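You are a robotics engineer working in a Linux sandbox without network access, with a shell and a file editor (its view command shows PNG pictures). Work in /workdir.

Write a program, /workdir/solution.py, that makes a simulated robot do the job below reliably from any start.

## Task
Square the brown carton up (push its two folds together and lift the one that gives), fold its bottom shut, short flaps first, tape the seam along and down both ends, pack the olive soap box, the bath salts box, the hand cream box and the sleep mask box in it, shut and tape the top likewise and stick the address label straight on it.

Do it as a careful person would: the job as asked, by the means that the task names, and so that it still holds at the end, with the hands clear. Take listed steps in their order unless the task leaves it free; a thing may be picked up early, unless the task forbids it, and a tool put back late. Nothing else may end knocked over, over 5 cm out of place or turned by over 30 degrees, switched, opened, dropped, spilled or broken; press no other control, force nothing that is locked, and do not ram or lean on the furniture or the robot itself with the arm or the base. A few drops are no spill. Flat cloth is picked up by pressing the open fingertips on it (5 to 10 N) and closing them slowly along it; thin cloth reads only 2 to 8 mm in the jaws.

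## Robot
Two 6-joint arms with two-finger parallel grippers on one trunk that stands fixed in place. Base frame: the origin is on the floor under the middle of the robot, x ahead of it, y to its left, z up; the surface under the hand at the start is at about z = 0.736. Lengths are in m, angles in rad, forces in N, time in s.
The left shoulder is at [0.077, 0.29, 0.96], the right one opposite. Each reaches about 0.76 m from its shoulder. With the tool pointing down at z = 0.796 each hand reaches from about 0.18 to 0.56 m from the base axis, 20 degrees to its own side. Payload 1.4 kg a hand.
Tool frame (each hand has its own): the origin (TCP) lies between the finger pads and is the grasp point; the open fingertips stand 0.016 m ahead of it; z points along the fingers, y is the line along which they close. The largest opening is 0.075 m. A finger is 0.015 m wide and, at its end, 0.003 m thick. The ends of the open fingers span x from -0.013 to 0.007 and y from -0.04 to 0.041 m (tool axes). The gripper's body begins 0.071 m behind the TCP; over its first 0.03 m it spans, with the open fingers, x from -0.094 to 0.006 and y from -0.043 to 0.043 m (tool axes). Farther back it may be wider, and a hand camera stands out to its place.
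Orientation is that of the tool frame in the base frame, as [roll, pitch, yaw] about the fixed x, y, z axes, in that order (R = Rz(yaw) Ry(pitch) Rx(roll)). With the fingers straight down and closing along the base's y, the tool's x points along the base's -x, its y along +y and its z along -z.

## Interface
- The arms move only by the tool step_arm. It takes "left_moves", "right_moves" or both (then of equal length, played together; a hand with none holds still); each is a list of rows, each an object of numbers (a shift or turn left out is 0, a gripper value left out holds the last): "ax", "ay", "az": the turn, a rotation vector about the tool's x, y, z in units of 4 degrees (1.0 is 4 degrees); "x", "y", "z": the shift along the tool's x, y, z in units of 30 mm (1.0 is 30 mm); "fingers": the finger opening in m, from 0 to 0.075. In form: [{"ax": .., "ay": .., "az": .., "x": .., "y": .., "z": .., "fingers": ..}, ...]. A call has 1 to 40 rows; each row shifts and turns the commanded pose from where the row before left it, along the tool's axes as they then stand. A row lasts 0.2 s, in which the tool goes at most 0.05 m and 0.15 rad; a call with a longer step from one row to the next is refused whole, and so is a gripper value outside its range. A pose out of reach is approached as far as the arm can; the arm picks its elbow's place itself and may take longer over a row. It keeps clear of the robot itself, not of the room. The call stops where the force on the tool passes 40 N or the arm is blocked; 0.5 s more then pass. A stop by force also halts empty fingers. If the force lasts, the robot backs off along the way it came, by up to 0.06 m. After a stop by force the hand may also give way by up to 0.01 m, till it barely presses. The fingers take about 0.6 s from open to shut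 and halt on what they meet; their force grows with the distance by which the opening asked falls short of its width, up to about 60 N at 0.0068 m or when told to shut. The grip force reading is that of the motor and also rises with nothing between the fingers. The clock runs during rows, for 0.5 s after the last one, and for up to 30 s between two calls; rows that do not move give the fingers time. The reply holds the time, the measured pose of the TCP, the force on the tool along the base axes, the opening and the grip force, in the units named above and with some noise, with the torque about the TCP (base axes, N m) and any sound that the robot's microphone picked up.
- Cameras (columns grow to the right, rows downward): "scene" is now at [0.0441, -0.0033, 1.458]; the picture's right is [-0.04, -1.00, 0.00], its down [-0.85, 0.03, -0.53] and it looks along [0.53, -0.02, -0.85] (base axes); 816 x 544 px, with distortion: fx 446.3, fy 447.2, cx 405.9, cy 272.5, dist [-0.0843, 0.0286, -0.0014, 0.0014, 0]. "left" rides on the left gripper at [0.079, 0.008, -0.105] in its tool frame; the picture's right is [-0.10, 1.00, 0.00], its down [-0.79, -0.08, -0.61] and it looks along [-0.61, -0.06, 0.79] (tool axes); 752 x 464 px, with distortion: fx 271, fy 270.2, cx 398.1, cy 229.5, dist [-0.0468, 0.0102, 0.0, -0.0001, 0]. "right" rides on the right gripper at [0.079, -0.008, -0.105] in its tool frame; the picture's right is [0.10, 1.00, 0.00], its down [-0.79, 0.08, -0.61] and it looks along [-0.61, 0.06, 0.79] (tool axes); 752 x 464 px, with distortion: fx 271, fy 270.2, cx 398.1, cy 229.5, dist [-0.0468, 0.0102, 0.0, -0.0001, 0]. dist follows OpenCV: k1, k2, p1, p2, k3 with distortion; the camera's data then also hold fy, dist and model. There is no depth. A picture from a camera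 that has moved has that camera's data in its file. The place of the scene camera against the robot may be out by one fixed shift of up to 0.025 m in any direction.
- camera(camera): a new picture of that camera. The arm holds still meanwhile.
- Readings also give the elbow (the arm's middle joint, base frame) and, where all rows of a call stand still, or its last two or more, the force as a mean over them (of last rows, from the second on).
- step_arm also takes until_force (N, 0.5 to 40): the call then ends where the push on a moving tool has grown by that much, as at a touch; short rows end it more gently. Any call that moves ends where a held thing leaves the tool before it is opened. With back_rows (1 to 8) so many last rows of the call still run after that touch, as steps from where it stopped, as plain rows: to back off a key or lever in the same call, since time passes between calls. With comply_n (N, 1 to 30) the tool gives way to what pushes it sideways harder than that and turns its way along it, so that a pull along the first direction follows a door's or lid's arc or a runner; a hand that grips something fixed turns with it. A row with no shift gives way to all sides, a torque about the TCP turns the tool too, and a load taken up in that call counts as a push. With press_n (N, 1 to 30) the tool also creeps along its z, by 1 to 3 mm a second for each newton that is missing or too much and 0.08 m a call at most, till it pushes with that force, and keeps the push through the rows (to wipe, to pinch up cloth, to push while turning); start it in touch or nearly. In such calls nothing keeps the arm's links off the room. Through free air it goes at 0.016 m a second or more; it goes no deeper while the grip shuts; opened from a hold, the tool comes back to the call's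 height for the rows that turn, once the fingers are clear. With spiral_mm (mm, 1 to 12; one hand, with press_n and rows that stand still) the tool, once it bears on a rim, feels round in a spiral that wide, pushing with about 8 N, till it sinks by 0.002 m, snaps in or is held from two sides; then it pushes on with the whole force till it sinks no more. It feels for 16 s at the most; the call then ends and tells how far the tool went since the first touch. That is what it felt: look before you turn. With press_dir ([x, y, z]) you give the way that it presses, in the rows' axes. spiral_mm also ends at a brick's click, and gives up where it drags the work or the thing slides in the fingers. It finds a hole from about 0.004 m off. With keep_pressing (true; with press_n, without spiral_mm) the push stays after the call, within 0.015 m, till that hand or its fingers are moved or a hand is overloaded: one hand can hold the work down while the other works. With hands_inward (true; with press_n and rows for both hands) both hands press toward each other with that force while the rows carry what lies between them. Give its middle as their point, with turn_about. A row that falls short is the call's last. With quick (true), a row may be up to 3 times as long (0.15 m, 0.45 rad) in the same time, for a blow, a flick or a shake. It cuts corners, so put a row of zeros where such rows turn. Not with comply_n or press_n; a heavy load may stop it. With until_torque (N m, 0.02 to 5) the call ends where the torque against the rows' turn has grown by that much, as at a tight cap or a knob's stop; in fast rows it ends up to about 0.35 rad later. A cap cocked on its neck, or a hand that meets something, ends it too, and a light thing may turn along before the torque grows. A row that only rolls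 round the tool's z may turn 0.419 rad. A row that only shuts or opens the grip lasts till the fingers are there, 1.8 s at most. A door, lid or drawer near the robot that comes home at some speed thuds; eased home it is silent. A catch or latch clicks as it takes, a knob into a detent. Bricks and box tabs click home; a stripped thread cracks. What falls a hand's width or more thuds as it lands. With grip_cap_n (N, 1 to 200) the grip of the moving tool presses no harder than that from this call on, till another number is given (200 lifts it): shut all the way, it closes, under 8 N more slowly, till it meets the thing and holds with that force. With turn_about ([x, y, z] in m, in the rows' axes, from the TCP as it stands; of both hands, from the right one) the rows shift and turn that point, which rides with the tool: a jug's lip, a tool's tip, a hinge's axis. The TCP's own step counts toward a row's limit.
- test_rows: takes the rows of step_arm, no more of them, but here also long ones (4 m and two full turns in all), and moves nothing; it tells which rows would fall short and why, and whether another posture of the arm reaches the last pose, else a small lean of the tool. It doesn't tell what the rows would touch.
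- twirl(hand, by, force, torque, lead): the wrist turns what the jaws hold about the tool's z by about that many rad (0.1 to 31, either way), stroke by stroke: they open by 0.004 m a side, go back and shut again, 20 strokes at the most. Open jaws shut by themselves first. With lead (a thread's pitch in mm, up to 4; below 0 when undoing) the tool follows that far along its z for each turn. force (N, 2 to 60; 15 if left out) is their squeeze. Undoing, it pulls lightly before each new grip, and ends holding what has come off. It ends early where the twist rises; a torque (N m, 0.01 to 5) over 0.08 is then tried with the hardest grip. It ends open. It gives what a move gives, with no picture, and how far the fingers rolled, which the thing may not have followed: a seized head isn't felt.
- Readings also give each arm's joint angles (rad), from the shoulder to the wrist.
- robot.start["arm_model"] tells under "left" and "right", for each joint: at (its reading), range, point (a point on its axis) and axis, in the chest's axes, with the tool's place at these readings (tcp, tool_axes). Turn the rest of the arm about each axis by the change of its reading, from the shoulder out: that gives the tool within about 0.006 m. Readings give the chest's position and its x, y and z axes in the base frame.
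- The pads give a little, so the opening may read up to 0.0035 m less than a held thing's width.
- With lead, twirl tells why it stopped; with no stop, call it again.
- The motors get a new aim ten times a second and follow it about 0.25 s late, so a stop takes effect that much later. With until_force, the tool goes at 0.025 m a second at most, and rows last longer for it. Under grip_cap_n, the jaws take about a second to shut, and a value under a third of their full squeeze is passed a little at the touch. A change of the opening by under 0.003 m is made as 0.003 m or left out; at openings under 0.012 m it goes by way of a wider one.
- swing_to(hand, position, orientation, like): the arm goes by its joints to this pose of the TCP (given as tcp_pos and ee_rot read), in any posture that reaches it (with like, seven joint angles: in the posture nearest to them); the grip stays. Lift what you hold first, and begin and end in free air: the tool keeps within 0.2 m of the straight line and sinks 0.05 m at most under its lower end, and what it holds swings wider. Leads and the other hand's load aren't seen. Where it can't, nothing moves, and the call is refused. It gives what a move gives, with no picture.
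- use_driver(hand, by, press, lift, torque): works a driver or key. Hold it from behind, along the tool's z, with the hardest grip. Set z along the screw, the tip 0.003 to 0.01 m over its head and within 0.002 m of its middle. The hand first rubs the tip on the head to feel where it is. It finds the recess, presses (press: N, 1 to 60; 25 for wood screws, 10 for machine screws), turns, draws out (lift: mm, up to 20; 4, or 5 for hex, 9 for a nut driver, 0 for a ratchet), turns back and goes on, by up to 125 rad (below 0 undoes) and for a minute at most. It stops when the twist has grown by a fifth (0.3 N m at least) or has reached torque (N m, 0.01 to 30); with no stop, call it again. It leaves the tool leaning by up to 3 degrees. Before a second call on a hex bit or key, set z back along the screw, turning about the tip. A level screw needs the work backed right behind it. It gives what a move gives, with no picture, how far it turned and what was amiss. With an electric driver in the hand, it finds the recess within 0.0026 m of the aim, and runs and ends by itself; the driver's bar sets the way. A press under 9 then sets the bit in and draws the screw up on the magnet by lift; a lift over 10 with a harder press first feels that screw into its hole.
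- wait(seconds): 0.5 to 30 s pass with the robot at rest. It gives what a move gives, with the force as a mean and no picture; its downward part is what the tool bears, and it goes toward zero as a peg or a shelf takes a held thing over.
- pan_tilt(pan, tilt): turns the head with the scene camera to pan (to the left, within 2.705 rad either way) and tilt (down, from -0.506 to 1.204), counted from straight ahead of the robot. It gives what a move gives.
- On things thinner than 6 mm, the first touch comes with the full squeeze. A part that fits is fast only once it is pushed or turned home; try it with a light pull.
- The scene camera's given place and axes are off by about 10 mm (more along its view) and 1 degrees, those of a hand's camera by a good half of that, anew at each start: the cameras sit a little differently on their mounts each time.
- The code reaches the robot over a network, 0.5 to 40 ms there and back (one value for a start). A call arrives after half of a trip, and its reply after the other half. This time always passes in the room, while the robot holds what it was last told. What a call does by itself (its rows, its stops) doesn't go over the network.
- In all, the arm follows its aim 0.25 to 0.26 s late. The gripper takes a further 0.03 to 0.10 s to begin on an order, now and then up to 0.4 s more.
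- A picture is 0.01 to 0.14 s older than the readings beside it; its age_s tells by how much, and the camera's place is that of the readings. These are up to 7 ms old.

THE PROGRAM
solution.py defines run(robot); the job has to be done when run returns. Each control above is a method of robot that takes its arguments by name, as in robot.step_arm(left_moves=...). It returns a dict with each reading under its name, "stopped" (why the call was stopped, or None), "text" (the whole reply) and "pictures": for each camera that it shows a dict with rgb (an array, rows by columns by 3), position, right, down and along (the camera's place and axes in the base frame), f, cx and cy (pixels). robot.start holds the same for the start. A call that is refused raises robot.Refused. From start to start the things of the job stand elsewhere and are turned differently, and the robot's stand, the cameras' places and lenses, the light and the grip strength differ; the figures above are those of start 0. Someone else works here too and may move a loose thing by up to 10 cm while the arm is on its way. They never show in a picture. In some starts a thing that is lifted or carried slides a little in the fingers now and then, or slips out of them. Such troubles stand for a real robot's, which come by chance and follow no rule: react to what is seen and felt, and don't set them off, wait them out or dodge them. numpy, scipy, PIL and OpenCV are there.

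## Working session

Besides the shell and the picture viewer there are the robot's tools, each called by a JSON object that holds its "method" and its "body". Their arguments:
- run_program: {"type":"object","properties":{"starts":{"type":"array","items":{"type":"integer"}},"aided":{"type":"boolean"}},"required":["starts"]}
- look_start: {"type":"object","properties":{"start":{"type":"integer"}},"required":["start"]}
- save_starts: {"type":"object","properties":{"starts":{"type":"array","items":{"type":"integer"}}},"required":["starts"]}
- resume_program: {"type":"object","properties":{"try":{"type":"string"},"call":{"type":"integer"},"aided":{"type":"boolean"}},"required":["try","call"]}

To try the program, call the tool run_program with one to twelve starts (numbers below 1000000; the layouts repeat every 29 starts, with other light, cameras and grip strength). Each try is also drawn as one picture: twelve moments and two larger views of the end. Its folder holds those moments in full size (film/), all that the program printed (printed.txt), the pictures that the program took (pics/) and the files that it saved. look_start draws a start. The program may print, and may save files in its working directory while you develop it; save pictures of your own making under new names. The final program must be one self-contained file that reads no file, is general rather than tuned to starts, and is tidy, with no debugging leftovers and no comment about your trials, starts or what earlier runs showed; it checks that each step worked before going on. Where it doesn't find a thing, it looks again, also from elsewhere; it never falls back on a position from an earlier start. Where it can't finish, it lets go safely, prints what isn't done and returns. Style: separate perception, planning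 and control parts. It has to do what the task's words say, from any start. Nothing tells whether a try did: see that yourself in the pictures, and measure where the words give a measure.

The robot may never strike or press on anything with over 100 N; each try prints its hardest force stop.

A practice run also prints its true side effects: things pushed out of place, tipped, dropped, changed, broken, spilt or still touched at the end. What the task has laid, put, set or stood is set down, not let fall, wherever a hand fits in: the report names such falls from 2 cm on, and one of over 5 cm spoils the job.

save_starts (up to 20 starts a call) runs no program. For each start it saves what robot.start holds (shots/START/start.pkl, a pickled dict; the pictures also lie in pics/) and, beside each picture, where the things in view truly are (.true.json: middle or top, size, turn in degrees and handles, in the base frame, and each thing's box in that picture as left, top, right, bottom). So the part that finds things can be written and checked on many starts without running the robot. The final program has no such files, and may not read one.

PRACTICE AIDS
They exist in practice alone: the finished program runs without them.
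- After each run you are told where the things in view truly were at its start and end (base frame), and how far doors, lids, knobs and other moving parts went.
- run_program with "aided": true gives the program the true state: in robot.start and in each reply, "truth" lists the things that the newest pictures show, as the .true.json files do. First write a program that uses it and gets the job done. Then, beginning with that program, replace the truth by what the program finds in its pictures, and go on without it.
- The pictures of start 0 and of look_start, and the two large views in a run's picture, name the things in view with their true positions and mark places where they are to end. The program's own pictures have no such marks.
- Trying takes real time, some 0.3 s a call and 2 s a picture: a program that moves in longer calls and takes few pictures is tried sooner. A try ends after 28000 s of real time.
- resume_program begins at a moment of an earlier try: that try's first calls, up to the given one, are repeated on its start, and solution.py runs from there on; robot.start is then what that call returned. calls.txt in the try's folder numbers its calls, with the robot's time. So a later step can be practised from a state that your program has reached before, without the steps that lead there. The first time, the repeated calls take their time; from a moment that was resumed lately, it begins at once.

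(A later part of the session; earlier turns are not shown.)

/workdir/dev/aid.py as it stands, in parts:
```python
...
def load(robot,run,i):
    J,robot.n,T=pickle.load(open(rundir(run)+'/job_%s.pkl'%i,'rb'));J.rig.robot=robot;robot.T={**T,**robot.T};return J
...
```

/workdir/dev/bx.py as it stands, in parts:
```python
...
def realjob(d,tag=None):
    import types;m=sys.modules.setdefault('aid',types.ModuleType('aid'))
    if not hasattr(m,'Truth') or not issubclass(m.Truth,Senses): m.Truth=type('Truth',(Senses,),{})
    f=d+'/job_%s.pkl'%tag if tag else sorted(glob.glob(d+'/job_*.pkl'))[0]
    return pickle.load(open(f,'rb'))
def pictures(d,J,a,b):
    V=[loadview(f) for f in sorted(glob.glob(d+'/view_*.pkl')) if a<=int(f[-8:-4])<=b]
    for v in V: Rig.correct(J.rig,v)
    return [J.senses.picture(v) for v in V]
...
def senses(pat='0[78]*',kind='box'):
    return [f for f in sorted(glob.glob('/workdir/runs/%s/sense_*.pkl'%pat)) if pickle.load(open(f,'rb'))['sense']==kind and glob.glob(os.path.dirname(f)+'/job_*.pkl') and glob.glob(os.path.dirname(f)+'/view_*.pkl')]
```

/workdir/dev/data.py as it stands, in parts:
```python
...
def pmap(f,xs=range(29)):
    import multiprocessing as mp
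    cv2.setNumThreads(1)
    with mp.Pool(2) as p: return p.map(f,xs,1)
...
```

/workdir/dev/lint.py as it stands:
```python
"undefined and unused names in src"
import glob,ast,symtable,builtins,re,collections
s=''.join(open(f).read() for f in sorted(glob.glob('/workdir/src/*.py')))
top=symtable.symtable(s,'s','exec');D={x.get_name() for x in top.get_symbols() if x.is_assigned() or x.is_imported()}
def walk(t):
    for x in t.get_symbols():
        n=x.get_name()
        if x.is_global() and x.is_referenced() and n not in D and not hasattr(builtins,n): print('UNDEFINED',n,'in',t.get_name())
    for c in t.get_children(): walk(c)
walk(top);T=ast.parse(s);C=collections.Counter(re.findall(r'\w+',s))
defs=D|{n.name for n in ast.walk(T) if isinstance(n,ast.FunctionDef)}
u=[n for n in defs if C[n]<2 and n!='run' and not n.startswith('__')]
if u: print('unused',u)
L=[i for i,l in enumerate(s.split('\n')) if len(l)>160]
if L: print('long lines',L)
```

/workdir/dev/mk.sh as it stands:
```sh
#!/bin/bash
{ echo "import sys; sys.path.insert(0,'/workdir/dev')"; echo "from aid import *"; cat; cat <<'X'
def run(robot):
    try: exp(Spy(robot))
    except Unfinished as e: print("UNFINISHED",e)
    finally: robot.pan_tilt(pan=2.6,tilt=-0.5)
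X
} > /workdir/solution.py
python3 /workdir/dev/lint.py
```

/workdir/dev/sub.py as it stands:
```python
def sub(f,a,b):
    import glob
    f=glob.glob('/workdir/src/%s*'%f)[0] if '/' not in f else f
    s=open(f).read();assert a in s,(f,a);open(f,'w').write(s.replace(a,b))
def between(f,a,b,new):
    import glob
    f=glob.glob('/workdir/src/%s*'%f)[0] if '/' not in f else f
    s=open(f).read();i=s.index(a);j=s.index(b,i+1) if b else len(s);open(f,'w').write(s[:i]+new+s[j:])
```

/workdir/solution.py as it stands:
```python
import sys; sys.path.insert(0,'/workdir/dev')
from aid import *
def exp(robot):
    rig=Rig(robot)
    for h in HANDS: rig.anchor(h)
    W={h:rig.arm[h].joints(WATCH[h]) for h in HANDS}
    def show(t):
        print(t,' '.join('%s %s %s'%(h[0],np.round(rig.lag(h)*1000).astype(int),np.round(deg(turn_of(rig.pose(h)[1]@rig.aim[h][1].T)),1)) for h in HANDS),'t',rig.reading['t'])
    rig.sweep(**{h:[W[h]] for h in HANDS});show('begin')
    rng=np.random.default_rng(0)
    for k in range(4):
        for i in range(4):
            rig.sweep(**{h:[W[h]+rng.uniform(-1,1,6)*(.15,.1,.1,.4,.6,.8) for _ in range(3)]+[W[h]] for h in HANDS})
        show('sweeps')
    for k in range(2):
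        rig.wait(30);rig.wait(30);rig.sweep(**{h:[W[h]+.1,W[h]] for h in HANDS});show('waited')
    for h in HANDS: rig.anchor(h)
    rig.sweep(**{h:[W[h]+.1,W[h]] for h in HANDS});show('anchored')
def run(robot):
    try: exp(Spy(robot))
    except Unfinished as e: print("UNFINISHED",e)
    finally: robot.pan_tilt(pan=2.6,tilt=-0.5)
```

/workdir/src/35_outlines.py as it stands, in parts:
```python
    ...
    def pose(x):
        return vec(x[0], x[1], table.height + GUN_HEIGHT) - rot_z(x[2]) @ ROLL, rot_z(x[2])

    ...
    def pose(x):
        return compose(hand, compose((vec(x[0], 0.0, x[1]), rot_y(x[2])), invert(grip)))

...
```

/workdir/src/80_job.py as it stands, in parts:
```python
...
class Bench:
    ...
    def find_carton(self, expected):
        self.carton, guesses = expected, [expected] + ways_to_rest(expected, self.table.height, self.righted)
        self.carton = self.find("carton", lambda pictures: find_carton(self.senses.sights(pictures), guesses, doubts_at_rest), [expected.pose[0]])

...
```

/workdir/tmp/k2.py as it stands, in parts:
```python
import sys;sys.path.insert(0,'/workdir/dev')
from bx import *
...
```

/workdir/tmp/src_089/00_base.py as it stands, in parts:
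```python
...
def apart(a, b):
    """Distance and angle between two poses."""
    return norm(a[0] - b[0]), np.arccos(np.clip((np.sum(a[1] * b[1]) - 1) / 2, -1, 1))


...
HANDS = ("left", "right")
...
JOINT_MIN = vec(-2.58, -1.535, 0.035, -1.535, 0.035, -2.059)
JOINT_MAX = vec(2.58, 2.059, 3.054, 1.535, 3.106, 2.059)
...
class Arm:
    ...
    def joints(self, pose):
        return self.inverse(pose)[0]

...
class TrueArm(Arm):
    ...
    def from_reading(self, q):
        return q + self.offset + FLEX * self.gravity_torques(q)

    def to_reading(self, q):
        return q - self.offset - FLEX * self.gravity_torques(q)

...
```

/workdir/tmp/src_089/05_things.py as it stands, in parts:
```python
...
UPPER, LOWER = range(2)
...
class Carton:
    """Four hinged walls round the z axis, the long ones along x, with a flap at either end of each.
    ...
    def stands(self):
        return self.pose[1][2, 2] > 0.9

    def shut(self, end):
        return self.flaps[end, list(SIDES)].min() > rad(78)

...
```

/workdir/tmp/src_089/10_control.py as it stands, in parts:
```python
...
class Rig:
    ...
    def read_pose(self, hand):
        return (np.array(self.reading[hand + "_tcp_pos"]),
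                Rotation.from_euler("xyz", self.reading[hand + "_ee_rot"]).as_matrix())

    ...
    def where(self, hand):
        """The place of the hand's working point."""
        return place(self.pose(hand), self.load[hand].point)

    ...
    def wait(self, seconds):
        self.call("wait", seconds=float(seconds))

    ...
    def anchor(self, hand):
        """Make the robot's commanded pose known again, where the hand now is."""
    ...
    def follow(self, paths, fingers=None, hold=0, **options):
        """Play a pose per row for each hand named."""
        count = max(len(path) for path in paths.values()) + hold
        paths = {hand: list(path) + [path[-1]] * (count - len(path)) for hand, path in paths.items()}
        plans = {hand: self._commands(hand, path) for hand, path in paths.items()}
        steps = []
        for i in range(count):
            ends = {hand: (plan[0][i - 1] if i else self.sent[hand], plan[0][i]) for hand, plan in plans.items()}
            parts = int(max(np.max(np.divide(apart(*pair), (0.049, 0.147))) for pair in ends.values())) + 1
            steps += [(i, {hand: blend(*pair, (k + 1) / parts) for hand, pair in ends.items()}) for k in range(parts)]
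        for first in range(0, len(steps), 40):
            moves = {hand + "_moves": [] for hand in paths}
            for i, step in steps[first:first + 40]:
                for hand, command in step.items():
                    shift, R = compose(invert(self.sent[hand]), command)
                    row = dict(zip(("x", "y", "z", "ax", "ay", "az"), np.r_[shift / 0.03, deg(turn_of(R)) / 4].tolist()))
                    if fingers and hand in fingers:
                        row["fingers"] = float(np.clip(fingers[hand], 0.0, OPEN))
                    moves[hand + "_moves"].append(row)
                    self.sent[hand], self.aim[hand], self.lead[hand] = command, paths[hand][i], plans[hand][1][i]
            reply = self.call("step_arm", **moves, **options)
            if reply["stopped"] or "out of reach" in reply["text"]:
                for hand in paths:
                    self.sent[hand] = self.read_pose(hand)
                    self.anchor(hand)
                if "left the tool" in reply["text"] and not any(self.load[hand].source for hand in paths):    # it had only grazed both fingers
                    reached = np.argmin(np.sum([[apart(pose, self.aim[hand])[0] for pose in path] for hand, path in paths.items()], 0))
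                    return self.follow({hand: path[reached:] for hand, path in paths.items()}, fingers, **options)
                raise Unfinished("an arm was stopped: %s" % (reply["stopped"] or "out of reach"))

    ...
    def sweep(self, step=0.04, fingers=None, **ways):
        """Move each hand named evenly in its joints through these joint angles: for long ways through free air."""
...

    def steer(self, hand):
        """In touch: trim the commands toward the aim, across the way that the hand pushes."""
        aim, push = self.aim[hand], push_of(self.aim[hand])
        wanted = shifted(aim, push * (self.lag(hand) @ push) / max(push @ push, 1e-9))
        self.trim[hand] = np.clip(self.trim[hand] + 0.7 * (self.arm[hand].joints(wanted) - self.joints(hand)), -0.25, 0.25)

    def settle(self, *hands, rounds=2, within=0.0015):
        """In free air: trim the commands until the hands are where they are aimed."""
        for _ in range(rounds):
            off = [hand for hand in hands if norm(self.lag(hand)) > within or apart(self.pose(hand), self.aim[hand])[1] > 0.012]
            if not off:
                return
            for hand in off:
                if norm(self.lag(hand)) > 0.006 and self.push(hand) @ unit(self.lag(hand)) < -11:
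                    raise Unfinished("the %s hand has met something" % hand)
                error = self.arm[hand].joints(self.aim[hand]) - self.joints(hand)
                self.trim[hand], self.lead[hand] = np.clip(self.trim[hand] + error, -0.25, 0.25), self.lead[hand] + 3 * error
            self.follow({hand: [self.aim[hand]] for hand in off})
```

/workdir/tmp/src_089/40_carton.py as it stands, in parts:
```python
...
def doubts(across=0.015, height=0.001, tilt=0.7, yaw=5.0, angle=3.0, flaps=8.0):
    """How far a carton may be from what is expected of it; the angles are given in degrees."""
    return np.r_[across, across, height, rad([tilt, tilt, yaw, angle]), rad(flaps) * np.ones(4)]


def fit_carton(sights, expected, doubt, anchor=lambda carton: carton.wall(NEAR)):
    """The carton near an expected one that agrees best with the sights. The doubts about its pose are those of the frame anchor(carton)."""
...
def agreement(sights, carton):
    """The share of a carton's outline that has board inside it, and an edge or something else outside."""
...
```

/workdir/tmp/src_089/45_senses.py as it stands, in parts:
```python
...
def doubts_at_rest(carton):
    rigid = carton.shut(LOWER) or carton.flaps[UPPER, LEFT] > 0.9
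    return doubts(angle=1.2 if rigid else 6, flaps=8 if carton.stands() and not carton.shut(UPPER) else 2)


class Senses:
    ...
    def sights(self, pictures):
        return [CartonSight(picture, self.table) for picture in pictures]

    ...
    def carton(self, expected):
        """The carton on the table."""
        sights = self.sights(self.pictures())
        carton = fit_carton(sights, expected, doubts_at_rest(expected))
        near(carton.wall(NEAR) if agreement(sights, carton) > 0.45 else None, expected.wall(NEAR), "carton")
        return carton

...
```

{"method": "run_program", "body": {"starts": [46], "aided": true}}

```text
start 46: the program ran to its end; ended at 54 s after 12 calls; force stops 0; side effects: none; picture: runs/090_start46/film.png
truly, at the start (base frame, m): brown carton middle [0.454, -0.267, 0.741], turned -73.0 degrees; olive soap box middle [0.283, -0.107, 0.754], turned -57.0 degrees; brown carton inside top [0.411, -0.279, 0.822], turned -73.0 degrees; bath salts box middle [0.316, 0.075, 0.759], turned 162.0 degrees; hand cream box middle [0.431, -0.016, 0.754], turned -12.0 degrees; sleep mask box middle [0.479, 0.111, 0.752], turned -64.0 degrees; address label middle [0.566, -0.054, 0.814], turned -105.0 degrees; twine spool middle [0.44, 0.216, 0.784], turned -97.0 degrees; brown carton left bottom flap middle [0.361, -0.263, 0.747], turned to 0.0 degrees (shut 90.0, open 0.0); brown carton front bottom flap middle [0.366, -0.293, 0.741], turned to 0.0 degrees (shut 90.0, open 0.0); brown carton left wall middle [0.445, -0.238, 0.747], turned to 2.0 degrees (shut 90.0, open 0.0); brown carton back bottom flap middle [0.412, -0.446, 0.75], turned to 0.0 degrees (shut 90.0, open 0.0); brown carton back wall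 middle [0.5, -0.42, 0.75], turned to 178.0 degrees (shut 90.0, open 0.0); brown carton left top flap middle [0.529, -0.213, 0.747], turned to 0.0 degrees (shut 90.0, open 0.0); brown carton front top flap middle [0.541, -0.24, 0.741], turned to 0.0 degrees (shut 90.0, open 0.0); brown carton back top flap middle [0.587, -0.394, 0.75], turned to 0.0 degrees (shut 90.0, open 0.0)
truly, at the end (base frame, m): brown carton middle [0.454, -0.267, 0.741], turned -73.0 degrees; olive soap box middle [0.283, -0.107, 0.754], turned -57.0 degrees; bath salts box middle [0.316, 0.075, 0.759], turned 162.0 degrees; hand cream box middle [0.431, -0.016, 0.754], turned -12.0 degrees; sleep mask box middle [0.479, 0.111, 0.752], turned -64.0 degrees; address label middle [0.566, -0.054, 0.814], turned -105.0 degrees; red tape gun middle [0.443, -0.615, 0.768], turned 3.0 degrees; brown carton back bottom flap middle [0.412, -0.446, 0.75], turned to 0.0 degrees (shut 90.0, open 0.0); twine spool middle [0.44, 0.216, 0.784], turned -97.0 degrees
truly, parts that move: brown carton left bottom flap turns from 90 (shut) to 0 (open) degrees: 0 at the start, 0 to 0 on the way, 0 at the end; brown carton front bottom flap turns from 90 (shut) to 0 (open) degrees: 0 at the start, 0 to 0 on the way, 0 at the end; brown carton left wall turns from 90 (shut) to 0 (open) degrees: 2 at the start, 2 to 2 on the way, 2 at the end; brown carton back bottom flap turns from 90 (shut) to 0 (open) degrees: 0 at the start, 0 to 0 on the way, 0 at the end; brown carton back wall turns from 90 (shut) to 0 (open) degrees: 178 at the start, 178 to 178 on the way, 178 at the end; brown carton left top flap turns from 90 (shut) to 0 (open) degrees: 0 at the start, 0 to 0 on the way, 0 at the end; brown carton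 front top flap turns from 90 (shut) to 0 (open) degrees: 0 at the start, 0 to 0 on the way, 0 at the end; brown carton back top flap turns from 90 (shut) to 0 (open) degrees: 0 at the start, 0 to 0 on the way, 0 at the end
begin l [ 0  2 -1] [-0.1  0.1  0. ] r [ 0  1 -4] [-0.7 -0.1  0.1] t 7.5
sweeps l [ 1  0 -2] [-0.3  0.5 -0.2] r [ 0 -1 -3] [-1.1  0.2  0.1] t 35.8
  #9 right hand out of reach, approached as far as the arm can: row 25 (row 25: joint 4, 5 at its end (1 is at the shoulder); short by 0.008 m and 0.087 rad)
UNFINISHED an arm was stopped: out of reach
```

```bash
cd /workdir && dev/mk.sh <<'E'
def exp(robot):
    rig=Rig(robot)
    for h in HANDS: rig.anchor(h)
    W={h:rig.arm[h].joints(WATCH[h]) for h in HANDS};H=dict(rig.home)
    print(np.round(deg(W['right'])))
    def show(t):
        print(t,' '.join('%s %s %s'%(h[0],np.round(rig.lag(h)*1000).astype(int),np.round(deg(rig.joints(h)-rig.arm[h].joints(rig.aim[h])),1)) for h in HANDS[1:]),'t',rig.reading['t'])
    h='right'
    rig.sweep(right=[W[h]]);show('begin')
    rng=np.random.default_rng(0)
    for k in range(5):
        for i in range(4):
            rig.sweep(right=[H[h]+(.6,0,0,0,0,0)+rng.uniform(-1,1,6)*(.3,.1,.1,.2,.6,1.2) for _ in range(3)]+[H[h],W[h]])
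        show('sweeps')
    for k in range(2):
        rig.wait(30);rig.wait(30);rig.sweep(right=[H[h],W[h]]);show('waited')
    rig.anchor(h)
    rig.sweep(right=[H[h],W[h]]);show('anchored')
E
```

```text
(no output)
```

{"method": "run_program", "body": {"starts": [46], "aided": true}}

```text
start 46: the program ran to its end; ended at 101 s after 19 calls; force stops 0; side effects: none; picture: runs/091_start46/film.png
truly, at the start (base frame, m): brown carton middle [0.454, -0.267, 0.741], turned -73.0 degrees; olive soap box middle [0.283, -0.107, 0.754], turned -57.0 degrees; brown carton inside top [0.411, -0.279, 0.822], turned -73.0 degrees; bath salts box middle [0.316, 0.075, 0.759], turned 162.0 degrees; hand cream box middle [0.431, -0.016, 0.754], turned -12.0 degrees; sleep mask box middle [0.479, 0.111, 0.752], turned -64.0 degrees; address label middle [0.566, -0.054, 0.814], turned -105.0 degrees; twine spool middle [0.44, 0.216, 0.784], turned -97.0 degrees; brown carton left bottom flap middle [0.361, -0.263, 0.747], turned to 0.0 degrees (shut 90.0, open 0.0); brown carton front bottom flap middle [0.366, -0.293, 0.741], turned to 0.0 degrees (shut 90.0, open 0.0); brown carton left wall middle [0.445, -0.238, 0.747], turned to 2.0 degrees (shut 90.0, open 0.0); brown carton back bottom flap middle [0.412, -0.446, 0.75], turned to 0.0 degrees (shut 90.0, open 0.0); brown carton back wall middle [0.5, -0.42, 0.75], turned to 178.0 degrees (shut 90.0, open 0.0); brown carton left top flap middle [0.529, -0.213, 0.747], turned to 0.0 degrees (shut 90.0, open 0.0); brown carton front top flap middle [0.541, -0.24, 0.741], turned to 0.0 degrees (shut 90.0, open 0.0); brown carton back top flap middle [0.587, -0.394, 0.75], turned to 0.0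 degrees (shut 90.0, open 0.0)
truly, at the end (base frame, m): brown carton middle [0.454, -0.267, 0.741], turned -73.0 degrees; olive soap box middle [0.283, -0.107, 0.754], turned -57.0 degrees; bath salts box middle [0.316, 0.075, 0.759], turned 162.0 degrees; hand cream box middle [0.431, -0.016, 0.754], turned -12.0 degrees; sleep mask box middle [0.479, 0.111, 0.752], turned -64.0 degrees; address label middle [0.566, -0.054, 0.814], turned -105.0 degrees; twine spool middle [0.44, 0.216, 0.784], turned -97.0 degrees; brown carton left bottom flap middle [0.361, -0.263, 0.747], turned to 0.0 degrees (shut 90.0, open 0.0); brown carton front bottom flap middle [0.366, -0.293, 0.741], turned to 0.0 degrees (shut 90.0, open 0.0); brown carton left wall middle [0.445, -0.238, 0.747], turned to 2.0 degrees (shut 90.0, open 0.0); brown carton left top flap middle [0.529, -0.213, 0.747], turned to 0.0 degrees (shut 90.0, open 0.0); brown carton front top flap middle [0.541, -0.24, 0.741], turned to 0.0 degrees (shut 90.0, open 0.0); toilet roll middle [0.657, 0.181, 0.79], turned 83.0 degrees; brown carton back bottom flap middle [0.412, -0.446, 0.75], turned to 0.0 degrees (shut 90.0, open 0.0)
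truly, parts that move: brown carton left bottom flap turns from 90 (shut) to 0 (open) degrees: 0 at the start, 0 to 0 on the way, 0 at the end; brown carton front bottom flap turns from 90 (shut) to 0 (open) degrees: 0 at the start, 0 to 0 on the way, 0 at the end; brown carton left wall turns from 90 (shut) to 0 (open) degrees: 2 at the start, 2 to 2 on the way, 2 at the end; brown carton back bottom flap turns from 90 (shut) to 0 (open) degrees: 0 at the start, 0 to 0 on the way, 0 at the end; brown carton back wall turns from 90 (shut) to 0 (open) degrees: 178 at the start, 178 to 178 on the way, 178 at the end; brown carton left top flap turns from 90 (shut) to 0 (open) degrees: 0 at the start, 0 to 0 on the way, 0 at the end; brown carton front top flap turns from 90 (shut) to 0 (open) degrees: 0 at the start, 0 to 0 on the way, 0 at the end; brown carton back top flap turns from 90 (shut) to 0 (open) degrees: 0 at the start, 0 to 0 on the way, 0 at the end
[-66.  12. 105.  74.  27. 101.]
begin r [ 0 -1 -5] [-0.   0.2  0.4 -1.2  0.5 -0. ] t 7.2
sweeps r [ 0 -1 -6] [-0.1  0.7  0.3 -0.6  0.3 -0.5] t 87.7
  #17 right hand out of reach, approached as far as the arm can: row 2 (row 2: joint 4 at its end (1 is at the shoulder); short by 0.041 m and 0.087 rad)
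UNFINISHED an arm was stopped: out of reach
```

```bash
cd /workdir && dev/mk.sh <<'E'
def exp(robot):
    rig=Rig(robot)
    for h in HANDS: rig.anchor(h)
    W={h:rig.arm[h].joints(WATCH[h]) for h in HANDS};H=dict(rig.home)
    def show(t):
        print(t,' '.join('%s %s %s'%(h[0],np.round(rig.lag(h)*1000).astype(int),np.round(deg(rig.joints(h)-rig.arm[h].joints(rig.aim[h])),1)) for h in HANDS[1:]),'t',rig.reading['t'])
    h='right'
    rig.sweep(right=[W[h]]);show('begin')
    rig.sweep(right=[H[h],W[h]]);show('again')
    for k in range(4):
        rig.anchor('left')
        rig.sweep(right=[H[h],W[h]]);show('left anchored')
    for k in range(3):
        rig.robot.step_arm(left_moves=[dict(z=-1)]*3,until_force=0.5);rig.anchor('left')
        rig.sweep(right=[H[h],W[h]]);show('left stopped')
    rig.anchor(h)
    rig.sweep(right=[H[h],W[h]]);show('anchored')
E
```

```text
(no output)
```

{"method": "run_program", "body": {"starts": [46], "aided": true}}

```text
start 46: the program ran to its end; ended at 129 s after 33 calls; force stops 0; side effects: none; picture: runs/092_start46/film.png
truly, at the start (base frame, m): brown carton middle [0.454, -0.267, 0.741], turned -73.0 degrees; olive soap box middle [0.283, -0.107, 0.754], turned -57.0 degrees; brown carton inside top [0.411, -0.279, 0.822], turned -73.0 degrees; bath salts box middle [0.316, 0.075, 0.759], turned 162.0 degrees; hand cream box middle [0.431, -0.016, 0.754], turned -12.0 degrees; sleep mask box middle [0.479, 0.111, 0.752], turned -64.0 degrees; address label middle [0.566, -0.054, 0.814], turned -105.0 degrees; twine spool middle [0.44, 0.216, 0.784], turned -97.0 degrees; brown carton left bottom flap middle [0.361, -0.263, 0.747], turned to 0.0 degrees (shut 90.0, open 0.0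); brown carton front bottom flap middle [0.366, -0.293, 0.741], turned to 0.0 degrees (shut 90.0, open 0.0); brown carton left wall middle [0.445, -0.238, 0.747], turned to 2.0 degrees (shut 90.0, open 0.0); brown carton back bottom flap middle [0.412, -0.446, 0.75], turned to 0.0 degrees (shut 90.0, open 0.0); brown carton back wall middle [0.5, -0.42, 0.75], turned to 178.0 degrees (shut 90.0, open 0.0); brown carton left top flap middle [0.529, -0.213, 0.747], turned to 0.0 degrees (shut 90.0, open 0.0); brown carton front top flap middle [0.541, -0.24, 0.741], turned to 0.0 degrees (shut 90.0, open 0.0); brown carton back top flap middle [0.587, -0.394, 0.75], turned to 0.0 degrees (shut 90.0, open 0.0)
truly, at the end (base frame, m): brown carton middle [0.454, -0.267, 0.741], turned -73.0 degrees; olive soap box middle [0.283, -0.107, 0.754], turned -57.0 degrees; bath salts box middle [0.316, 0.075, 0.759], turned 162.0 degrees; hand cream box middle [0.431, -0.016, 0.754], turned -12.0 degrees; sleep mask box middle [0.479, 0.111, 0.752], turned -64.0 degrees; address label middle [0.566, -0.054, 0.814], turned -105.0 degrees; twine spool middle [0.44, 0.216, 0.784], turned -97.0 degrees; brown carton back bottom flap middle [0.412, -0.446, 0.75], turned to 0.0 degrees (shut 90.0, open 0.0); red tape gun middle [0.443, -0.615, 0.768], turned 3.0 degrees; brown carton back wall middle [0.5, -0.42, 0.75], turned to 178.0 degrees (shut 90.0, open 0.0); brown carton front bottom flap middle [0.366, -0.293, 0.741], turned to 0.0 degrees (shut 90.0, open 0.0); brown carton left bottom flap middle [0.361, -0.263, 0.747], turned to 0.0 degrees (shut 90.0, open 0.0); brown carton back top flap middle [0.587, -0.394, 0.75], turned to 0.0 degrees (shut 90.0, open 0.0);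 brown carton left wall middle [0.445, -0.238, 0.747], turned to 2.0 degrees (shut 90.0, open 0.0); toilet roll middle [0.657, 0.181, 0.79], turned 83.0 degrees; note pad middle [0.306, -0.846, 0.745], turned -105.0 degrees
truly, parts that move: brown carton left bottom flap turns from 90 (shut) to 0 (open) degrees: 0 at the start, 0 to 0 on the way, 0 at the end; brown carton front bottom flap turns from 90 (shut) to 0 (open) degrees: 0 at the start, 0 to 0 on the way, 0 at the end; brown carton left wall turns from 90 (shut) to 0 (open) degrees: 2 at the start, 2 to 2 on the way, 2 at the end; brown carton back bottom flap turns from 90 (shut) to 0 (open) degrees: 0 at the start, 0 to 0 on the way, 0 at the end; brown carton back wall turns from 90 (shut) to 0 (open) degrees: 178 at the start, 178 to 178 on the way, 178 at the end; brown carton left top flap turns from 90 (shut) to 0 (open) degrees: 0 at the start, 0 to 0 on the way, 0 at the end; brown carton front top flap turns from 90 (shut) to 0 (open) degrees: 0 at the start, 0 to 0 on the way, 0 at the end; brown carton back top flap turns from 90 (shut) to 0 (open) degrees: 0 at the start, 0 to 0 on the way, 0 at the end
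begin r [-1 -1 -5] [-0.1  0.3  0.5 -0.7  0.4 -0.1] t 7.3
again r [ 0  1 -4] [ 0.2 -0.   0.8 -1.1  0.3  0.2] t 19.6
left anchored r [-1  0 -5] [-0.1  0.2  0.5 -0.4  0.5 -0.5] t 32.7
left anchored r [ 0 -2 -5] [-0.2  0.8 -0.1 -0.2  0.3 -0.8] t 45.9
left anchored r [ 1  0 -2] [ 0.2 -0.   0.5 -1.1  0.  -0. ] t 59.0
left anchored r [ 0  2 -6] [ 0.2  0.2  0.9 -0.7  0.3  0.2] t 72.1
  #18 stopped in row 1 (left hand): the force on the tool changed by as much as was asked; the commanded pose now lies on the row's line, as far along as the tool got
left stopped r [ 0  6 -8] [ 0.7 -0.3  1.3 -0.9  1.2 -0.4] t 86.0
  #22 stopped in row 1 (left hand): the force on the tool changed by as much as was asked; the commanded pose now lies on the row's line, as far along as the tool got
left stopped r [ 0  8 -8] [ 1.  -0.8  1.4 -1.4  1.8 -0.8] t 99.9
  #26 stopped in row 1 (left hand): the force on the tool changed by as much as was asked; the commanded pose now lies on the row's line, as far along as the tool got
left stopped r [-1 12 -9] [ 1.3 -1.3  1.6 -1.2  2.8 -1.5] t 113.8
anchored r [ 0  0 -5] [-0.1  0.4  0.5 -0.5  0.4  0.1] t 126.3
```

```bash
cd /workdir && cat > tmp/e.py <<'E'
import sys;sys.path.insert(0,'/workdir/dev')
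from sub import *
sub('10','''                for hand in paths:
                    self.sent[hand] = self.read_pose(hand)
                    self.anchor(hand)
                if "left the tool" in reply["text"] and not any(self.load[hand].source for hand in paths):    # it had only grazed both fingers
''','''                grazed = "left the tool" in reply["text"] and not any(self.load[hand].source for hand in paths)
                for hand in HANDS:          # a stop changes the commands of both
                    paths.setdefault(hand, [self.aim[hand]] * count)
                    self.sent[hand] = self.read_pose(hand)
                    self.anchor(hand)
                if grazed:
''')
sub('10','''    def steer(self, hand):''','''    def shortfall(self, hand, pose):
        """By how much each joint is short of a pose, as far as its range goes."""
        arm = self.arm[hand]
        return arm.from_reading(np.clip(arm.to_reading(arm.joints(pose)), JOINT_MIN, JOINT_MAX)) - self.joints(hand)

    def steer(self, hand):''')
sub('10','0.7 * (self.arm[hand].joints(wanted) - self.joints(hand))','0.7 * self.shortfall(hand, wanted)')
sub('10','error = self.arm[hand].joints(self.aim[hand]) - self.joints(hand)','error = self.shortfall(hand, self.aim[hand])')
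E
python3 tmp/e.py; sed -n 260,320p src/00_base.py; cat tmp/k2.py tmp/k1.py dev/bx.py
```

```text
        return np.vstack(centres), np.r_[hand[:, 3], 0.039, 0.033, 0.033, FOREARM_BALLS[:, 3], [0.042] * 4]

    def gravity_torques(self, q):
        (_, R), points, axes = self.chain(q)
        p2, p3, p4, p5 = points[1:5]
        centres = np.array([p2, (p2 + p3) / 2, (p3 + p4) / 2, 0.3 * p4 + 0.7 * p5, p5 + 0.03 * R[:, 2], p5 + 0.085 * R[:, 2]])
        weights = 9.81 * vec(0.0, 1.24, 0.85, 0.46, 0.35, 0.51)
        arms = np.cumsum((weights[:, None] * centres)[::-1], 0)[::-1] - np.cumsum(weights[::-1])[::-1, None] * points
        return arms[:, 0] * axes[:, 1] - arms[:, 1] * axes[:, 0]


NOMINAL = {hand: Arm(hand) for hand in HANDS}


class TrueArm(Arm):
    """An arm as it really is: its joints are off from their readings and give under its weight."""

    def __init__(self, hand, shift=(0.0, 0.0, 0.0), offset=(0.0,) * 6):
        super().__init__(hand, shift)
        self.offset = np.array(offset)

    def from_reading(self, q):
        return q + self.offset + FLEX * self.gravity_torques(q)

    def to_reading(self, q):
        return q - self.offset - FLEX * self.gravity_torques(q)

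    def strain(self, q, load, force):
        """How far the commands must lie beyond these joint angles to carry a load and push with a force."""
        torques = self.jacobian(q, load.point).T @ force
        if load.weight:
            torques += load.weight * self.jacobian(q, load.centre)[2]
        return torques * (1 / STIFFNESS + GIVE)

    def margins(self, q, short):
        """How far each joint is from its limits and the arm from being stretched, in rad; below 0 is beyond."""
        spare = -short - 0.004
        return np.append(np.minimum(q - self.offset - JOINT_MIN, JOINT_MAX - q + self.offset) - SHUNNED, 10 * spare + np.clip(20 * spare, -0.08, 0))

    def slack(self, pose):
        return self.margins(*self.inverse(pose)).min()


def tool(yaw=0.0, pitch=0.0, roll=0.0):
    """Tool rotation from degrees: pitch 0 points down and 90 level, toward the heading yaw."""
    return rot_z(rad(yaw)) @ rot_y(-rad(pitch)) @ DOWN @ rot_z(rad(roll))


def holding(point, R, at=TIP):
    """The tool pose with rotation R that brings its own point `at` to a point."""
    return np.asarray(point, float) - R @ at, R


class Unfinished(Exception):
    """A step cannot be done; the text says why."""


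def found(thing, name):
    if thing is None:
        raise Unfinished("the %s is not to be seen" % name)
    return thing
import sys;sys.path.insert(0,'/workdir/dev')
from bx import *
"k2.py 'glob': redo the carton finds of runs in sequence; flap errors"
def one(d):
    J=realjob(d)[0];o=[];prev=None
    for f in sorted(glob.glob(d+'/sense_*.pkl')):
        S=pickle.load(open(f,'rb'))
        if S['sense']!='carton' or S['true'] is None or S['got'] is None: continue
        e,t,g=S['expected'],S['true'],S['got']
        if not(g.stands() and not g.shut(UPPER)): continue
        if len(sys.argv)>2:
            if prev is not None: e=Carton(e.pose,e.angle,np.where(e.flaps==prev[0].flaps,prev[1].flaps,e.flaps))
            J.senses.usual=S['usual'];s=J.senses.sights(pictures(d,J,*S['views']))
            g=find_carton(s,[e],doubts_at_rest) if S['find'] else fit_carton(s,e,doubts_at_rest(e))
            if g is None: print(f,'NONE');continue
            if S['find']: prev=S['got'],g
        E=[local(t.flap(w),place(g.flap(w),FLAP*UP))[1]*1000 for w in range(4)]
        E=[x if abs(x)<45 else 0 for x in E];o.append(np.abs(E))
    o=np.array(o);print(d[-11:],len(o),'rms',np.round(np.sqrt((o**2).mean(0))),'max',np.round(o.max(0)),flush=True);return o
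A=np.vstack(pmap(one,sorted(glob.glob('/workdir/runs/'+sys.argv[1]))));print(np.round(np.sqrt((A**2).mean(0)),1),(A>10).sum(0))
import sys;sys.path.insert(0,'/workdir/dev')
from bx import *
"k1.py run sense...: overlay of fitted (red) and true (green) carton"
d=rundir(sys.argv[1]);J=realjob(d)[0];ims=[]
def draw(im,v,c,col,o,z):
    for p,h in c.panels()[:8]:
        cv2.polylines(im,[np.int32((v.project(place(p,np.array([(-1,0,-1),(1,0,-1),(1,0,1),(-1,0,1)])*h))-o)*z*8)],True,col,1,cv2.LINE_AA,3)
for n in sys.argv[2:]:
    S=pickle.load(open(d+'/sense_%04d.pkl'%abs(int(n)),'rb'));J.senses.usual=S['usual']
    for P in pictures(d,J,*S['views'])[:3]:
        v=P.view;c=S['got'] or S['true'];px=v.project(corners(c.bounds()));m=(px.max(0)+px.min(0))/2;r=np.ptp(px,axis=0).max()/2+5;z=210/r;o=m-r
        im=cv2.warpAffine(bgr(v),np.array([[z,0,-o[0]*z],[0,z,-o[1]*z]]),(420,420),flags=cv2.INTER_CUBIC)
        if int(n)>0: draw(im,v,S['true'],(0,255,0),o,z);draw(im,v,c,(0,0,255),o,z)
        ims.append(im)
mont(ims,'/workdir/tmp/m0.png',3,1)
"test set for the goods finder: surveys and box senses of runs"
from dry import *
import warnings;warnings.simplefilter('ignore')
def realjob(d,tag=None):
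    import types;m=sys.modules.setdefault('aid',types.ModuleType('aid'))
    if not hasattr(m,'Truth') or not issubclass(m.Truth,Senses): m.Truth=type('Truth',(Senses,),{})
    f=d+'/job_%s.pkl'%tag if tag else sorted(glob.glob(d+'/job_*.pkl'))[0]
    return pickle.load(open(f,'rb'))
def pictures(d,J,a,b):
    V=[loadview(f) for f in sorted(glob.glob(d+'/view_*.pkl')) if a<=int(f[-8:-4])<=b]
    for v in V: Rig.correct(J.rig,v)
    return [J.senses.picture(v) for v in V]
def truebox(J,t):
    p=compose(J.senses.G,tpose(t));return p,np.array(t['size'])/2
def surveys(pat='08[3-9]'): return [os.path.dirname(f) for f in sorted(glob.glob('/workdir/runs/%s*/job_1.pkl'%pat))]
def senses(pat='0[78]*',kind='box'):
    return [f for f in sorted(glob.glob('/workdir/runs/%s/sense_*.pkl'%pat)) if pickle.load(open(f,'rb'))['sense']==kind and glob.glob(os.path.dirname(f)+'/job_*.pkl') and glob.glob(os.path.dirname(f)+'/view_*.pkl')]
```

```bash
cd /workdir && cat src/05_things.py && cat > tmp/k3.py <<'E'
import sys;sys.path.insert(0,'/workdir/dev')
from bx import *
"true upper flaps and errors of standing open cartons, per run"
for d in sorted(glob.glob('/workdir/runs/'+sys.argv[1])):
    o=[];last=None
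    for f in sorted(glob.glob(d+'/sense_*.pkl')):
        S=pickle.load(open(f,'rb'))
        if S['sense']!='carton' or S['true'] is None or S['got'] is None: continue
        e,t,g=S['expected'],S['true'],S['got']
        if not(g.stands() and g.shut(LOWER) and not t.shut(UPPER)): continue
        a=np.round(deg(t.flaps[UPPER])).astype(int)
        if last is None or np.abs(a-last).max()>2: o.append('%s:%s'%(f[-7:-4],a))
        last=a
    print(d[-11:],' '.join(' '.join(o).split()).replace('[ ','['))
E
python3 tmp/k3.py '08[89]_*'
```

```text
# ======================================================================================
# The things' models
# ======================================================================================

LONG, SHORT, BOARD = 0.22, 0.16, 0.004        # the carton's inner length and width, its board
FLAP = 0.081
LONG_HINGE, SHORT_HINGE = 0.0505, 0.0465      # from the middle of the walls to the flaps' creases
INSET = 0.003                                 # of a flap's side from its wall's corner
NEAR, RIGHT, FAR, LEFT = range(4)             # the walls of the standing carton
ENDS, SIDES = (LEFT, RIGHT), (NEAR, FAR)
END_WALL, SIDE_WALL = dict(zip(HANDS, ENDS)), dict(zip(HANDS, SIDES))
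UPPER, LOWER = range(2)
SQUARE = np.pi / 2
FLAT_HALF = vec((LONG + SHORT) / 2, LONG_HINGE + FLAP, 0.007)
END, TOP = LONG / 2 + BOARD, LONG_HINGE + BOARD / 2   # the outer faces of the shut carton, from its middle


class Carton:
    """Four hinged walls round the z axis, the long ones along x, with a flap at either end of each.

    `angle` is that of the near left corner. A flap is at 0 in line with its wall and at SQUARE when shut."""

    def __init__(self, pose, angle=SQUARE, flaps=None):
        self.pose, self.angle, self._walls, self._panels = pose, angle, {}, None
        self.flaps = np.zeros((2, 4)) if flaps is None else np.array(flaps, float)

    def wall(self, wall):
        """A wall's frame: in the middle of its board, x along it, y inward and z along the carton's axis."""
        if wall not in self._walls:
            slant = vec(np.cos(self.angle), np.sin(self.angle), 0.0)
            middle = (-SHORT * slant, LONG * X, SHORT * slant, -LONG * X)[wall] / 2
            R = rot_z(np.pi * (wall // 2) + self.angle * (wall % 2))
            self._walls[wall] = compose(self.pose, (middle - BOARD / 2 * R[:, 1], R))
        return self._walls[wall]

    def flap(self, wall, end=UPPER, angle=None):
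        """A flap's frame: in the middle of its crease, x along that, y inward and z to its free edge."""
        angle = self.flaps[end, wall] if angle is None else angle
        R = rot_y(np.pi * end)
        return compose(self.wall(wall), ((LONG_HINGE, SHORT_HINGE)[wall % 2] * R[:, 2], R @ rot_x(-angle)))

    def panels(self, but=()):
        """The walls, the upper flaps and the lower flaps, as boxes: pose and half sizes. `but` leaves out upper flaps."""
        if not self._panels:
            halves = [vec((LONG, SHORT)[wall % 2] / 2, BOARD / 2, (LONG_HINGE, SHORT_HINGE)[wall % 2]) for wall in range(4)]
            self._panels = [(self.wall(wall), halves[wall]) for wall in range(4)] + [
                (backed(self.flap(wall, end), -FLAP / 2), vec(halves[wall][0] - INSET, BOARD / 2, FLAP / 2))
                for end in (UPPER, LOWER) for wall in range(4)]
        return [panel for index, panel in enumerate(self._panels) if index - 4 not in but]

    def bounds(self):
        """The box round it all."""
        points = local(self.pose, np.vstack([corners(panel) for panel in self.panels()]))
        return (place(self.pose, (points.max(0) + points.min(0)) / 2), self.pose[1]), np.ptp(points, axis=0) / 2

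    def footing(self, height):
        """The level pose under its middle."""
        return vec(*self.pose[0][:2], height), rot_z(heading(self.pose[1][:, 0]))

    def stands(self):
        return self.pose[1][2, 2] > 0.9

    def shut(self, end):
        return self.flaps[end, list(SIDES)].min() > rad(78)

    def at(self, pose):
        return Carton(pose, self.angle, self.flaps)

    def moved(self, source, target):
        """The carton moved so that a frame that is fixed to it comes from one pose to another."""
        return self.at(compose(target, compose(invert(source), self.pose)))

    def folded(self, walls, degrees):
        """The carton with some upper flaps at other angles."""
        flaps = self.flaps.copy()
        flaps[UPPER, list(walls)] = rad(degrees)
        return Carton(self.pose, self.angle, flaps)

    def inverted(self):
        """The same carton, described with its other end as the upper one."""
        return Carton((self.pose[0], self.pose[1] @ rot_x(np.pi)), np.pi - self.angle, self.flaps[::-1, [FAR, RIGHT, NEAR, LEFT]])


def lying(flat, angle):
    """The carton opened by an angle from flat, still on the same long wall."""
    return Carton(compose(flat, (vec(np.cos(angle) - 1, 0.0, np.sin(angle)) * SHORT / 2 + BOARD * UP, rot_x(SQUARE))), angle)


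def flat_of(carton):
    """The pose that the lying carton has when it is flat."""
    R = rot_z(heading(carton.pose[1][:, 0]))
    return carton.wall(NEAR)[0] + R @ (SHORT / 2, 0.0, -BOARD / 2), R


def ways_to_rest(carton, height, righted):
    """How else the carton may have come to rest at its place. On its flaps it has the same outline as on its bottom, once `righted`."""
    spot = carton.footing(height)
    standing = Carton(above(spot, LONG_HINGE + FLAP))
    if not (carton.shut(UPPER) or carton.shut(LOWER)):
        return [lying(spot, rad(angle)) for angle in (2, 26, 60)] + [Carton(standing.pose, rad(angle)) for angle in (55, 82)]
    standing = standing.folded(range(4), 90)
    return [standing.at(compose(spot, ((SHORT / 2 + BOARD) * UP, rot_x(-SQUARE)))), standing.inverted().at(above(spot, TOP)) if righted else standing]


CORNERS = np.array(list(itertools.product((-1.0, 1.0), repeat=3)))
GOODS = ("olive soap box", "bath salts box", "hand cream box", "sleep mask box")
USUAL_HALF = dict(zip(GOODS, np.array([(75, 48, 30), (70, 45, 40), (85, 34, 30), (75, 50, 26)]) / 2000))
LABEL_HALF = vec(0.057, 0.038, 0.0)           # x along the label, from its free end to its feeder
FEEDER = (vec(0.026, 0.0, -0.0375), np.eye(3)), vec(0.059, 0.06, 0.0375)


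def corners(box):
    return place(box[0], CORNERS * box[1])


def stacked(boxes):
    return tuple(np.array(part) for part in zip(*[(pose[0], pose[1], half) for pose, half in boxes]))


def within_frame(pose, boxes):
    """Boxes given in a pose's frame, in the outer frame."""
    return [(compose(pose, own), half) for own, half in boxes]


def drum(x, y, radius, *heights):
    angles = np.linspace(0, 2 * np.pi, 16, endpoint=False)
    return np.array([(x + radius * np.cos(a), y + radius * np.sin(a), z) for z in heights for a in angles])


# The tape gun: x from its handle to its roller, z along the roll's axis and up when it lies on its plate.
GUN_HEIGHT, GUN_WEIGHT = 0.029, 4.3
ROLL, ROLLER, GUN_CENTRE = vec(0.04, 0.01, 0.0), vec(0.141, -0.05, 0.0), vec(0.026, 0.0, -0.01)
HANDLE = (vec(-0.09, -0.018, 0.0), np.eye(3)), vec(0.063, 0.011, 0.015)
GUN_BOXES = [HANDLE, ((ROLL, np.eye(3)), vec(0.048, 0.048, 0.029)), ((vec(0.115, -0.035, 0.0), rot_z(-0.5)), vec(0.042, 0.018, 0.029))]
GUN_ROOM = (vec(0.0, -0.02, 0.0), np.eye(3)), vec(0.16, 0.085, GUN_HEIGHT)
GUN_BALLS = np.array([(x, -0.018, 0.0, 0.018) for x in (-0.14, -0.115, -0.09, -0.04)]
                     + [(0.04 + 0.028 * np.cos(a), 0.01 + 0.028 * np.sin(a), 0.0, 0.029) for a in np.arange(6) * np.pi / 3]
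                     + [(x, y, z, 0.015) for x, y in ((0.141, -0.05), (0.11, -0.033)) for z in (-0.014, 0.014)])
GUN_FEET = drum(0.03, 0.0, 0.05, 0.0)[::4]
GUN_PARTS = [corners(HANDLE), drum(0.04, 0.01, 0.0527, -0.024, 0.024), drum(0.04, 0.01, 0.036, 0.024)]
088_start39 364:[1 1 0 7] 404:[1 1 0 0] 414:[1 1 0 6] 451:[1 1 0 0] 462:[1 1 0 7] 478:[1 1 0 0] 488:[1 1 0 5] 524:[1 1 0 -2] 534:[1 1 -1 6] 540:[1 1 -1 -2] 571:[1 2 1 63] 594:[44 89 -1 84] 609:[38 87 41 88]
088_start40 307:[1 1 1 5] 344:[1 1 1 0] 354:[1 1 1 5] 392:[1 1 1 0] 403:[1 1 1 5] 456:[1 1 1 0] 466:[1 1 1 5] 506:[1 1 1 0] 516:[1 1 -2 4] 521:[1 1 -2 -2] 552:[1 2 1 73] 577:[42 86 -1 86] 592:[37 86 42 86]
088_start41 377:[1 1 1 9] 460:[1 1 1 0] 470:[1 1 1 9] 508:[1 1 1 0] 518:[1 1 0 8] 557:[1 1 0 0] 566:[1 1 0 8] 686:[1 1 0 0] 696:[1 1 0 10] 702:[1 1 0 0] 733:[1 1 2 59] 757:[43 89 0 84] 772:[36 87 43 93] 793:[36 87 40 87]
088_start42 385:[0 1 1 4] 425:[0 1 1 0] 550:[0 1 1 3] 586:[0 1 1 0] 595:[0 1 -2 -1] 631:[0 1 1 73] 657:[43 87 -1 86] 672:[39 86 42 85]
088_start44 427:[0 1 1 6] 469:[0 1 1 -1] 479:[0 1 1 5] 518:[0 1 1 -1] 528:[0 1 1 4] 593:[0 1 -1 2] 749:[0 1 0 72] 773:[42 89 -1 84] 788:[38 87 42 87]
088_start45 304:[1 0 1 4] 343:[1 0 1 0] 353:[1 0 1 3] 387:[1 0 1 0] 396:[1 0 1 3] 431:[1 0 1 0] 440:[1 0 1 3] 478:[1 0 1 0] 486:[1 0 -2 -1] 523:[1 1 -1 73] 547:[44 87 -1 86] 562:[35 86 35 84]
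088_start46 
088_start47 352:[1 1 1 2] 390:[1 1 1 -1] 400:[1 1 1 3] 439:[1 1 1 -1] 449:[1 1 1 3] 489:[1 1 1 -1] 497:[1 1 1 4] 536:[1 1 1 -1] 583:[1 1 -1 70] 607:[43 88 -1 85] 622:[38 87 42 87]
089_start44 383:[0 1 1 4] 399:[0 1 1 -1] 409:[0 1 0 4] 447:[0 1 0 -1] 457:[0 1 0 5] 496:[0 1 0 2] 506:[0 1 0 6] 543:[0 1 0 2] 553:[0 1 0 7] 559:[0 1 0 1] 590:[1 0 0 66] 616:[43 89 0 84] 631:[38 87 42 87]
089_start46 402:[1 0 0 2] 710:[1 -1 0 70] 736:[42 89 0 84] 751:[39 87 43 81] 772:[39 87 43 87]
089_start48 413:[1 0 1 0] 593:[1 0 -2 -2] 614:[1 0 -2 70] 638:[42 88 -2 85] 653:[37 87 40 85]
089_start49 334:[0 1 1 2] 370:[0 1 1 -1] 430:[0 1 1 2] 468:[0 1 1 -1] 527:[0 1 -2 3] 533:[0 1 -2 -1] 564:[0 0 0 65] 590:[44 87 -1 86] 605:[36 86 39 83] 626:[36 86 39 87]
089_start50 442:[1 1 0 12] 477:[1 1 0 -1] 487:[1 1 0 12] 525:[1 1 0 1] 584:[1 1 0 13] 620:[1 1 0 2] 631:[1 0 -1 14] 636:[1 0 -1 2] 645:[1 0 2 2] 693:[4 0 -1 -2] 704:[1 0 -1 -2]
089_start51 335:[0 0 0 6] 370:[0 0 0 0] 527:[0 0 -2 72] 549:[42 87 -2 86] 564:[38 87 42 78] 583:[38 87 42 87]
089_start52 306:[0 1 1 2] 343:[0 1 1 -1] 529:[0 0 1 69] 551:[42 88 -1 84] 566:[35 86 40 85]
089_start53 330:[1 1 0 4] 366:[1 1 0 0] 375:[1 1 0 3] 429:[1 1 0 0] 440:[1 1 0 4] 482:[1 1 0 0] 491:[1 1 0 4] 530:[1 1 0 0] 540:[1 -1 0 3] 547:[1 -1 0 -1] 562:[1 -2 0 71] 588:[42 88 0 85] 603:[38 87 41 82] 624:[38 87 41 87]
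089_start54 
089_start55 310:[0 1 1 2] 432:[0 1 0 3] 469:[0 1 0 0] 477:[0 -1 0 3] 511:[0 -1 0 0] 543:[0 -1 -2 54] 549:[0 -1 -2 51] 568:[42 88 -2 84] 583:[37 87 41 85] 655:[48 88 52 87]
089_start56 352:[1 1 1 -1]
089_start57 360:[0 0 0 -1] 606:[0 1 -2 66] 632:[44 89 -1 84] 647:[39 87 43 85] 668:[39 87 43 88]
```

```bash
cd /workdir && cat > tmp/e.py <<'E'
import sys;sys.path.insert(0,'/workdir/dev')
from sub import *
sub('45','''    return doubts(angle=1.2 if rigid else 6, flaps=8 if carton.stands() and not carton.shut(UPPER) else 2)
''','''    untouched = carton.shut(LOWER) & (carton.flaps[UPPER] == 0)
    return doubts(angle=1.2 if rigid else 6, flaps=8 * ~untouched if carton.stands() and not carton.shut(UPPER) else 2)
''')
E
python3 tmp/e.py; cat > tmp/k4.py <<'E'
import sys;sys.path.insert(0,'/workdir/dev')
from bx import *
"redo fits of the open upright carton with untouched flaps at 0; pose errors before/after"
def one(d):
    J=realjob(d)[0];o=[];odd=[]
    for f in sorted(glob.glob(d+'/sense_*.pkl')):
        S=pickle.load(open(f,'rb'))
        if S['sense']!='carton' or S['true'] is None or S['got'] is None: continue
        e,t,g=S['expected'],S['true'],S['got']
        if not(g.stands() and g.shut(LOWER) and not g.shut(UPPER)): continue
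        e=Carton(e.pose,e.angle,np.where(np.abs(e.flaps)<rad(25),0,e.flaps))
        J.senses.usual=S['usual'];s=J.senses.sights(pictures(d,J,*S['views']))
        n=find_carton(s,[e],doubts_at_rest) if S['find'] else fit_carton(s,e,doubts_at_rest(e))
        if n is None: print(f,'NONE');continue
        if ((e.flaps==0)&(n.flaps!=0)).any(): odd.append((f[-7:-4],np.round(deg(n.flaps[0]))))
        o.append([x for c in (g,n) for x in (norm(c.pose[0]-t.pose[0])*1000,deg(apart(c.pose,t.pose)[1]),agreement(s,c))])
    o=np.array(o).reshape(-1,6)
    if len(o): print(d[-11:],len(o),'mean',np.round(o.mean(0),1),'minag',np.round(o.min(0)[[2,5]],2),odd,flush=True)
    return o
A=np.vstack(pmap(one,sorted(glob.glob('/workdir/runs/'+sys.argv[1]))));print(np.round(A.mean(0),2),np.round(A.max(0),1))
E
python3 tmp/k4.py '089_*'
```

```text
089_start44 17 mean [2.7 0.7 0.9 3.5 1.  0.8] minag [0.79 0.75] []
089_start46 18 mean [3.2 0.7 0.9 4.1 0.8 0.8] minag [0.8  0.76] []
089_start48 15 mean [3.6 0.6 0.9 4.  0.6 0.9] minag [0.84 0.76] []
089_start49 17 mean [4.7 0.7 0.8 4.5 0.6 0.8] minag [0.82 0.79] []
089_start51 15 mean [3.  0.6 0.9 3.5 0.6 0.9] minag [0.82 0.81] []
089_start50 20 mean [2.2 0.9 0.8 3.2 1.  0.8] minag [0.75 0.65] [('669', array([ 0.,  0.,  0., 15.])), ('672', array([ 0.,  0.,  0., 15.]))]
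089_start52 17 mean [4.8 0.8 0.9 5.1 0.9 0.9] minag [0.79 0.68] []
089_start53 15 mean [2.2 0.8 0.8 2.8 0.9 0.8] minag [0.7  0.72] []
089_start56 9 mean [2.6 0.5 0.9 3.7 0.5 0.9] minag [0.82 0.8 ] []
089_start55 18 mean [3.1 0.6 0.9 3.1 0.6 0.9] minag [0.82 0.77] []
089_start57 16 mean [2.4 0.4 0.8 2.5 0.6 0.8] minag [0.73 0.74] []
[3.16 0.68 0.86 3.65 0.75 0.84] [6.5 1.7 0.9 6.5 2.5 0.9]
```

```bash
cd /workdir && rm -f tmp/m0.png; python3 tmp/k1.py 088_start41 470 -470
```

```text
(no output)
```

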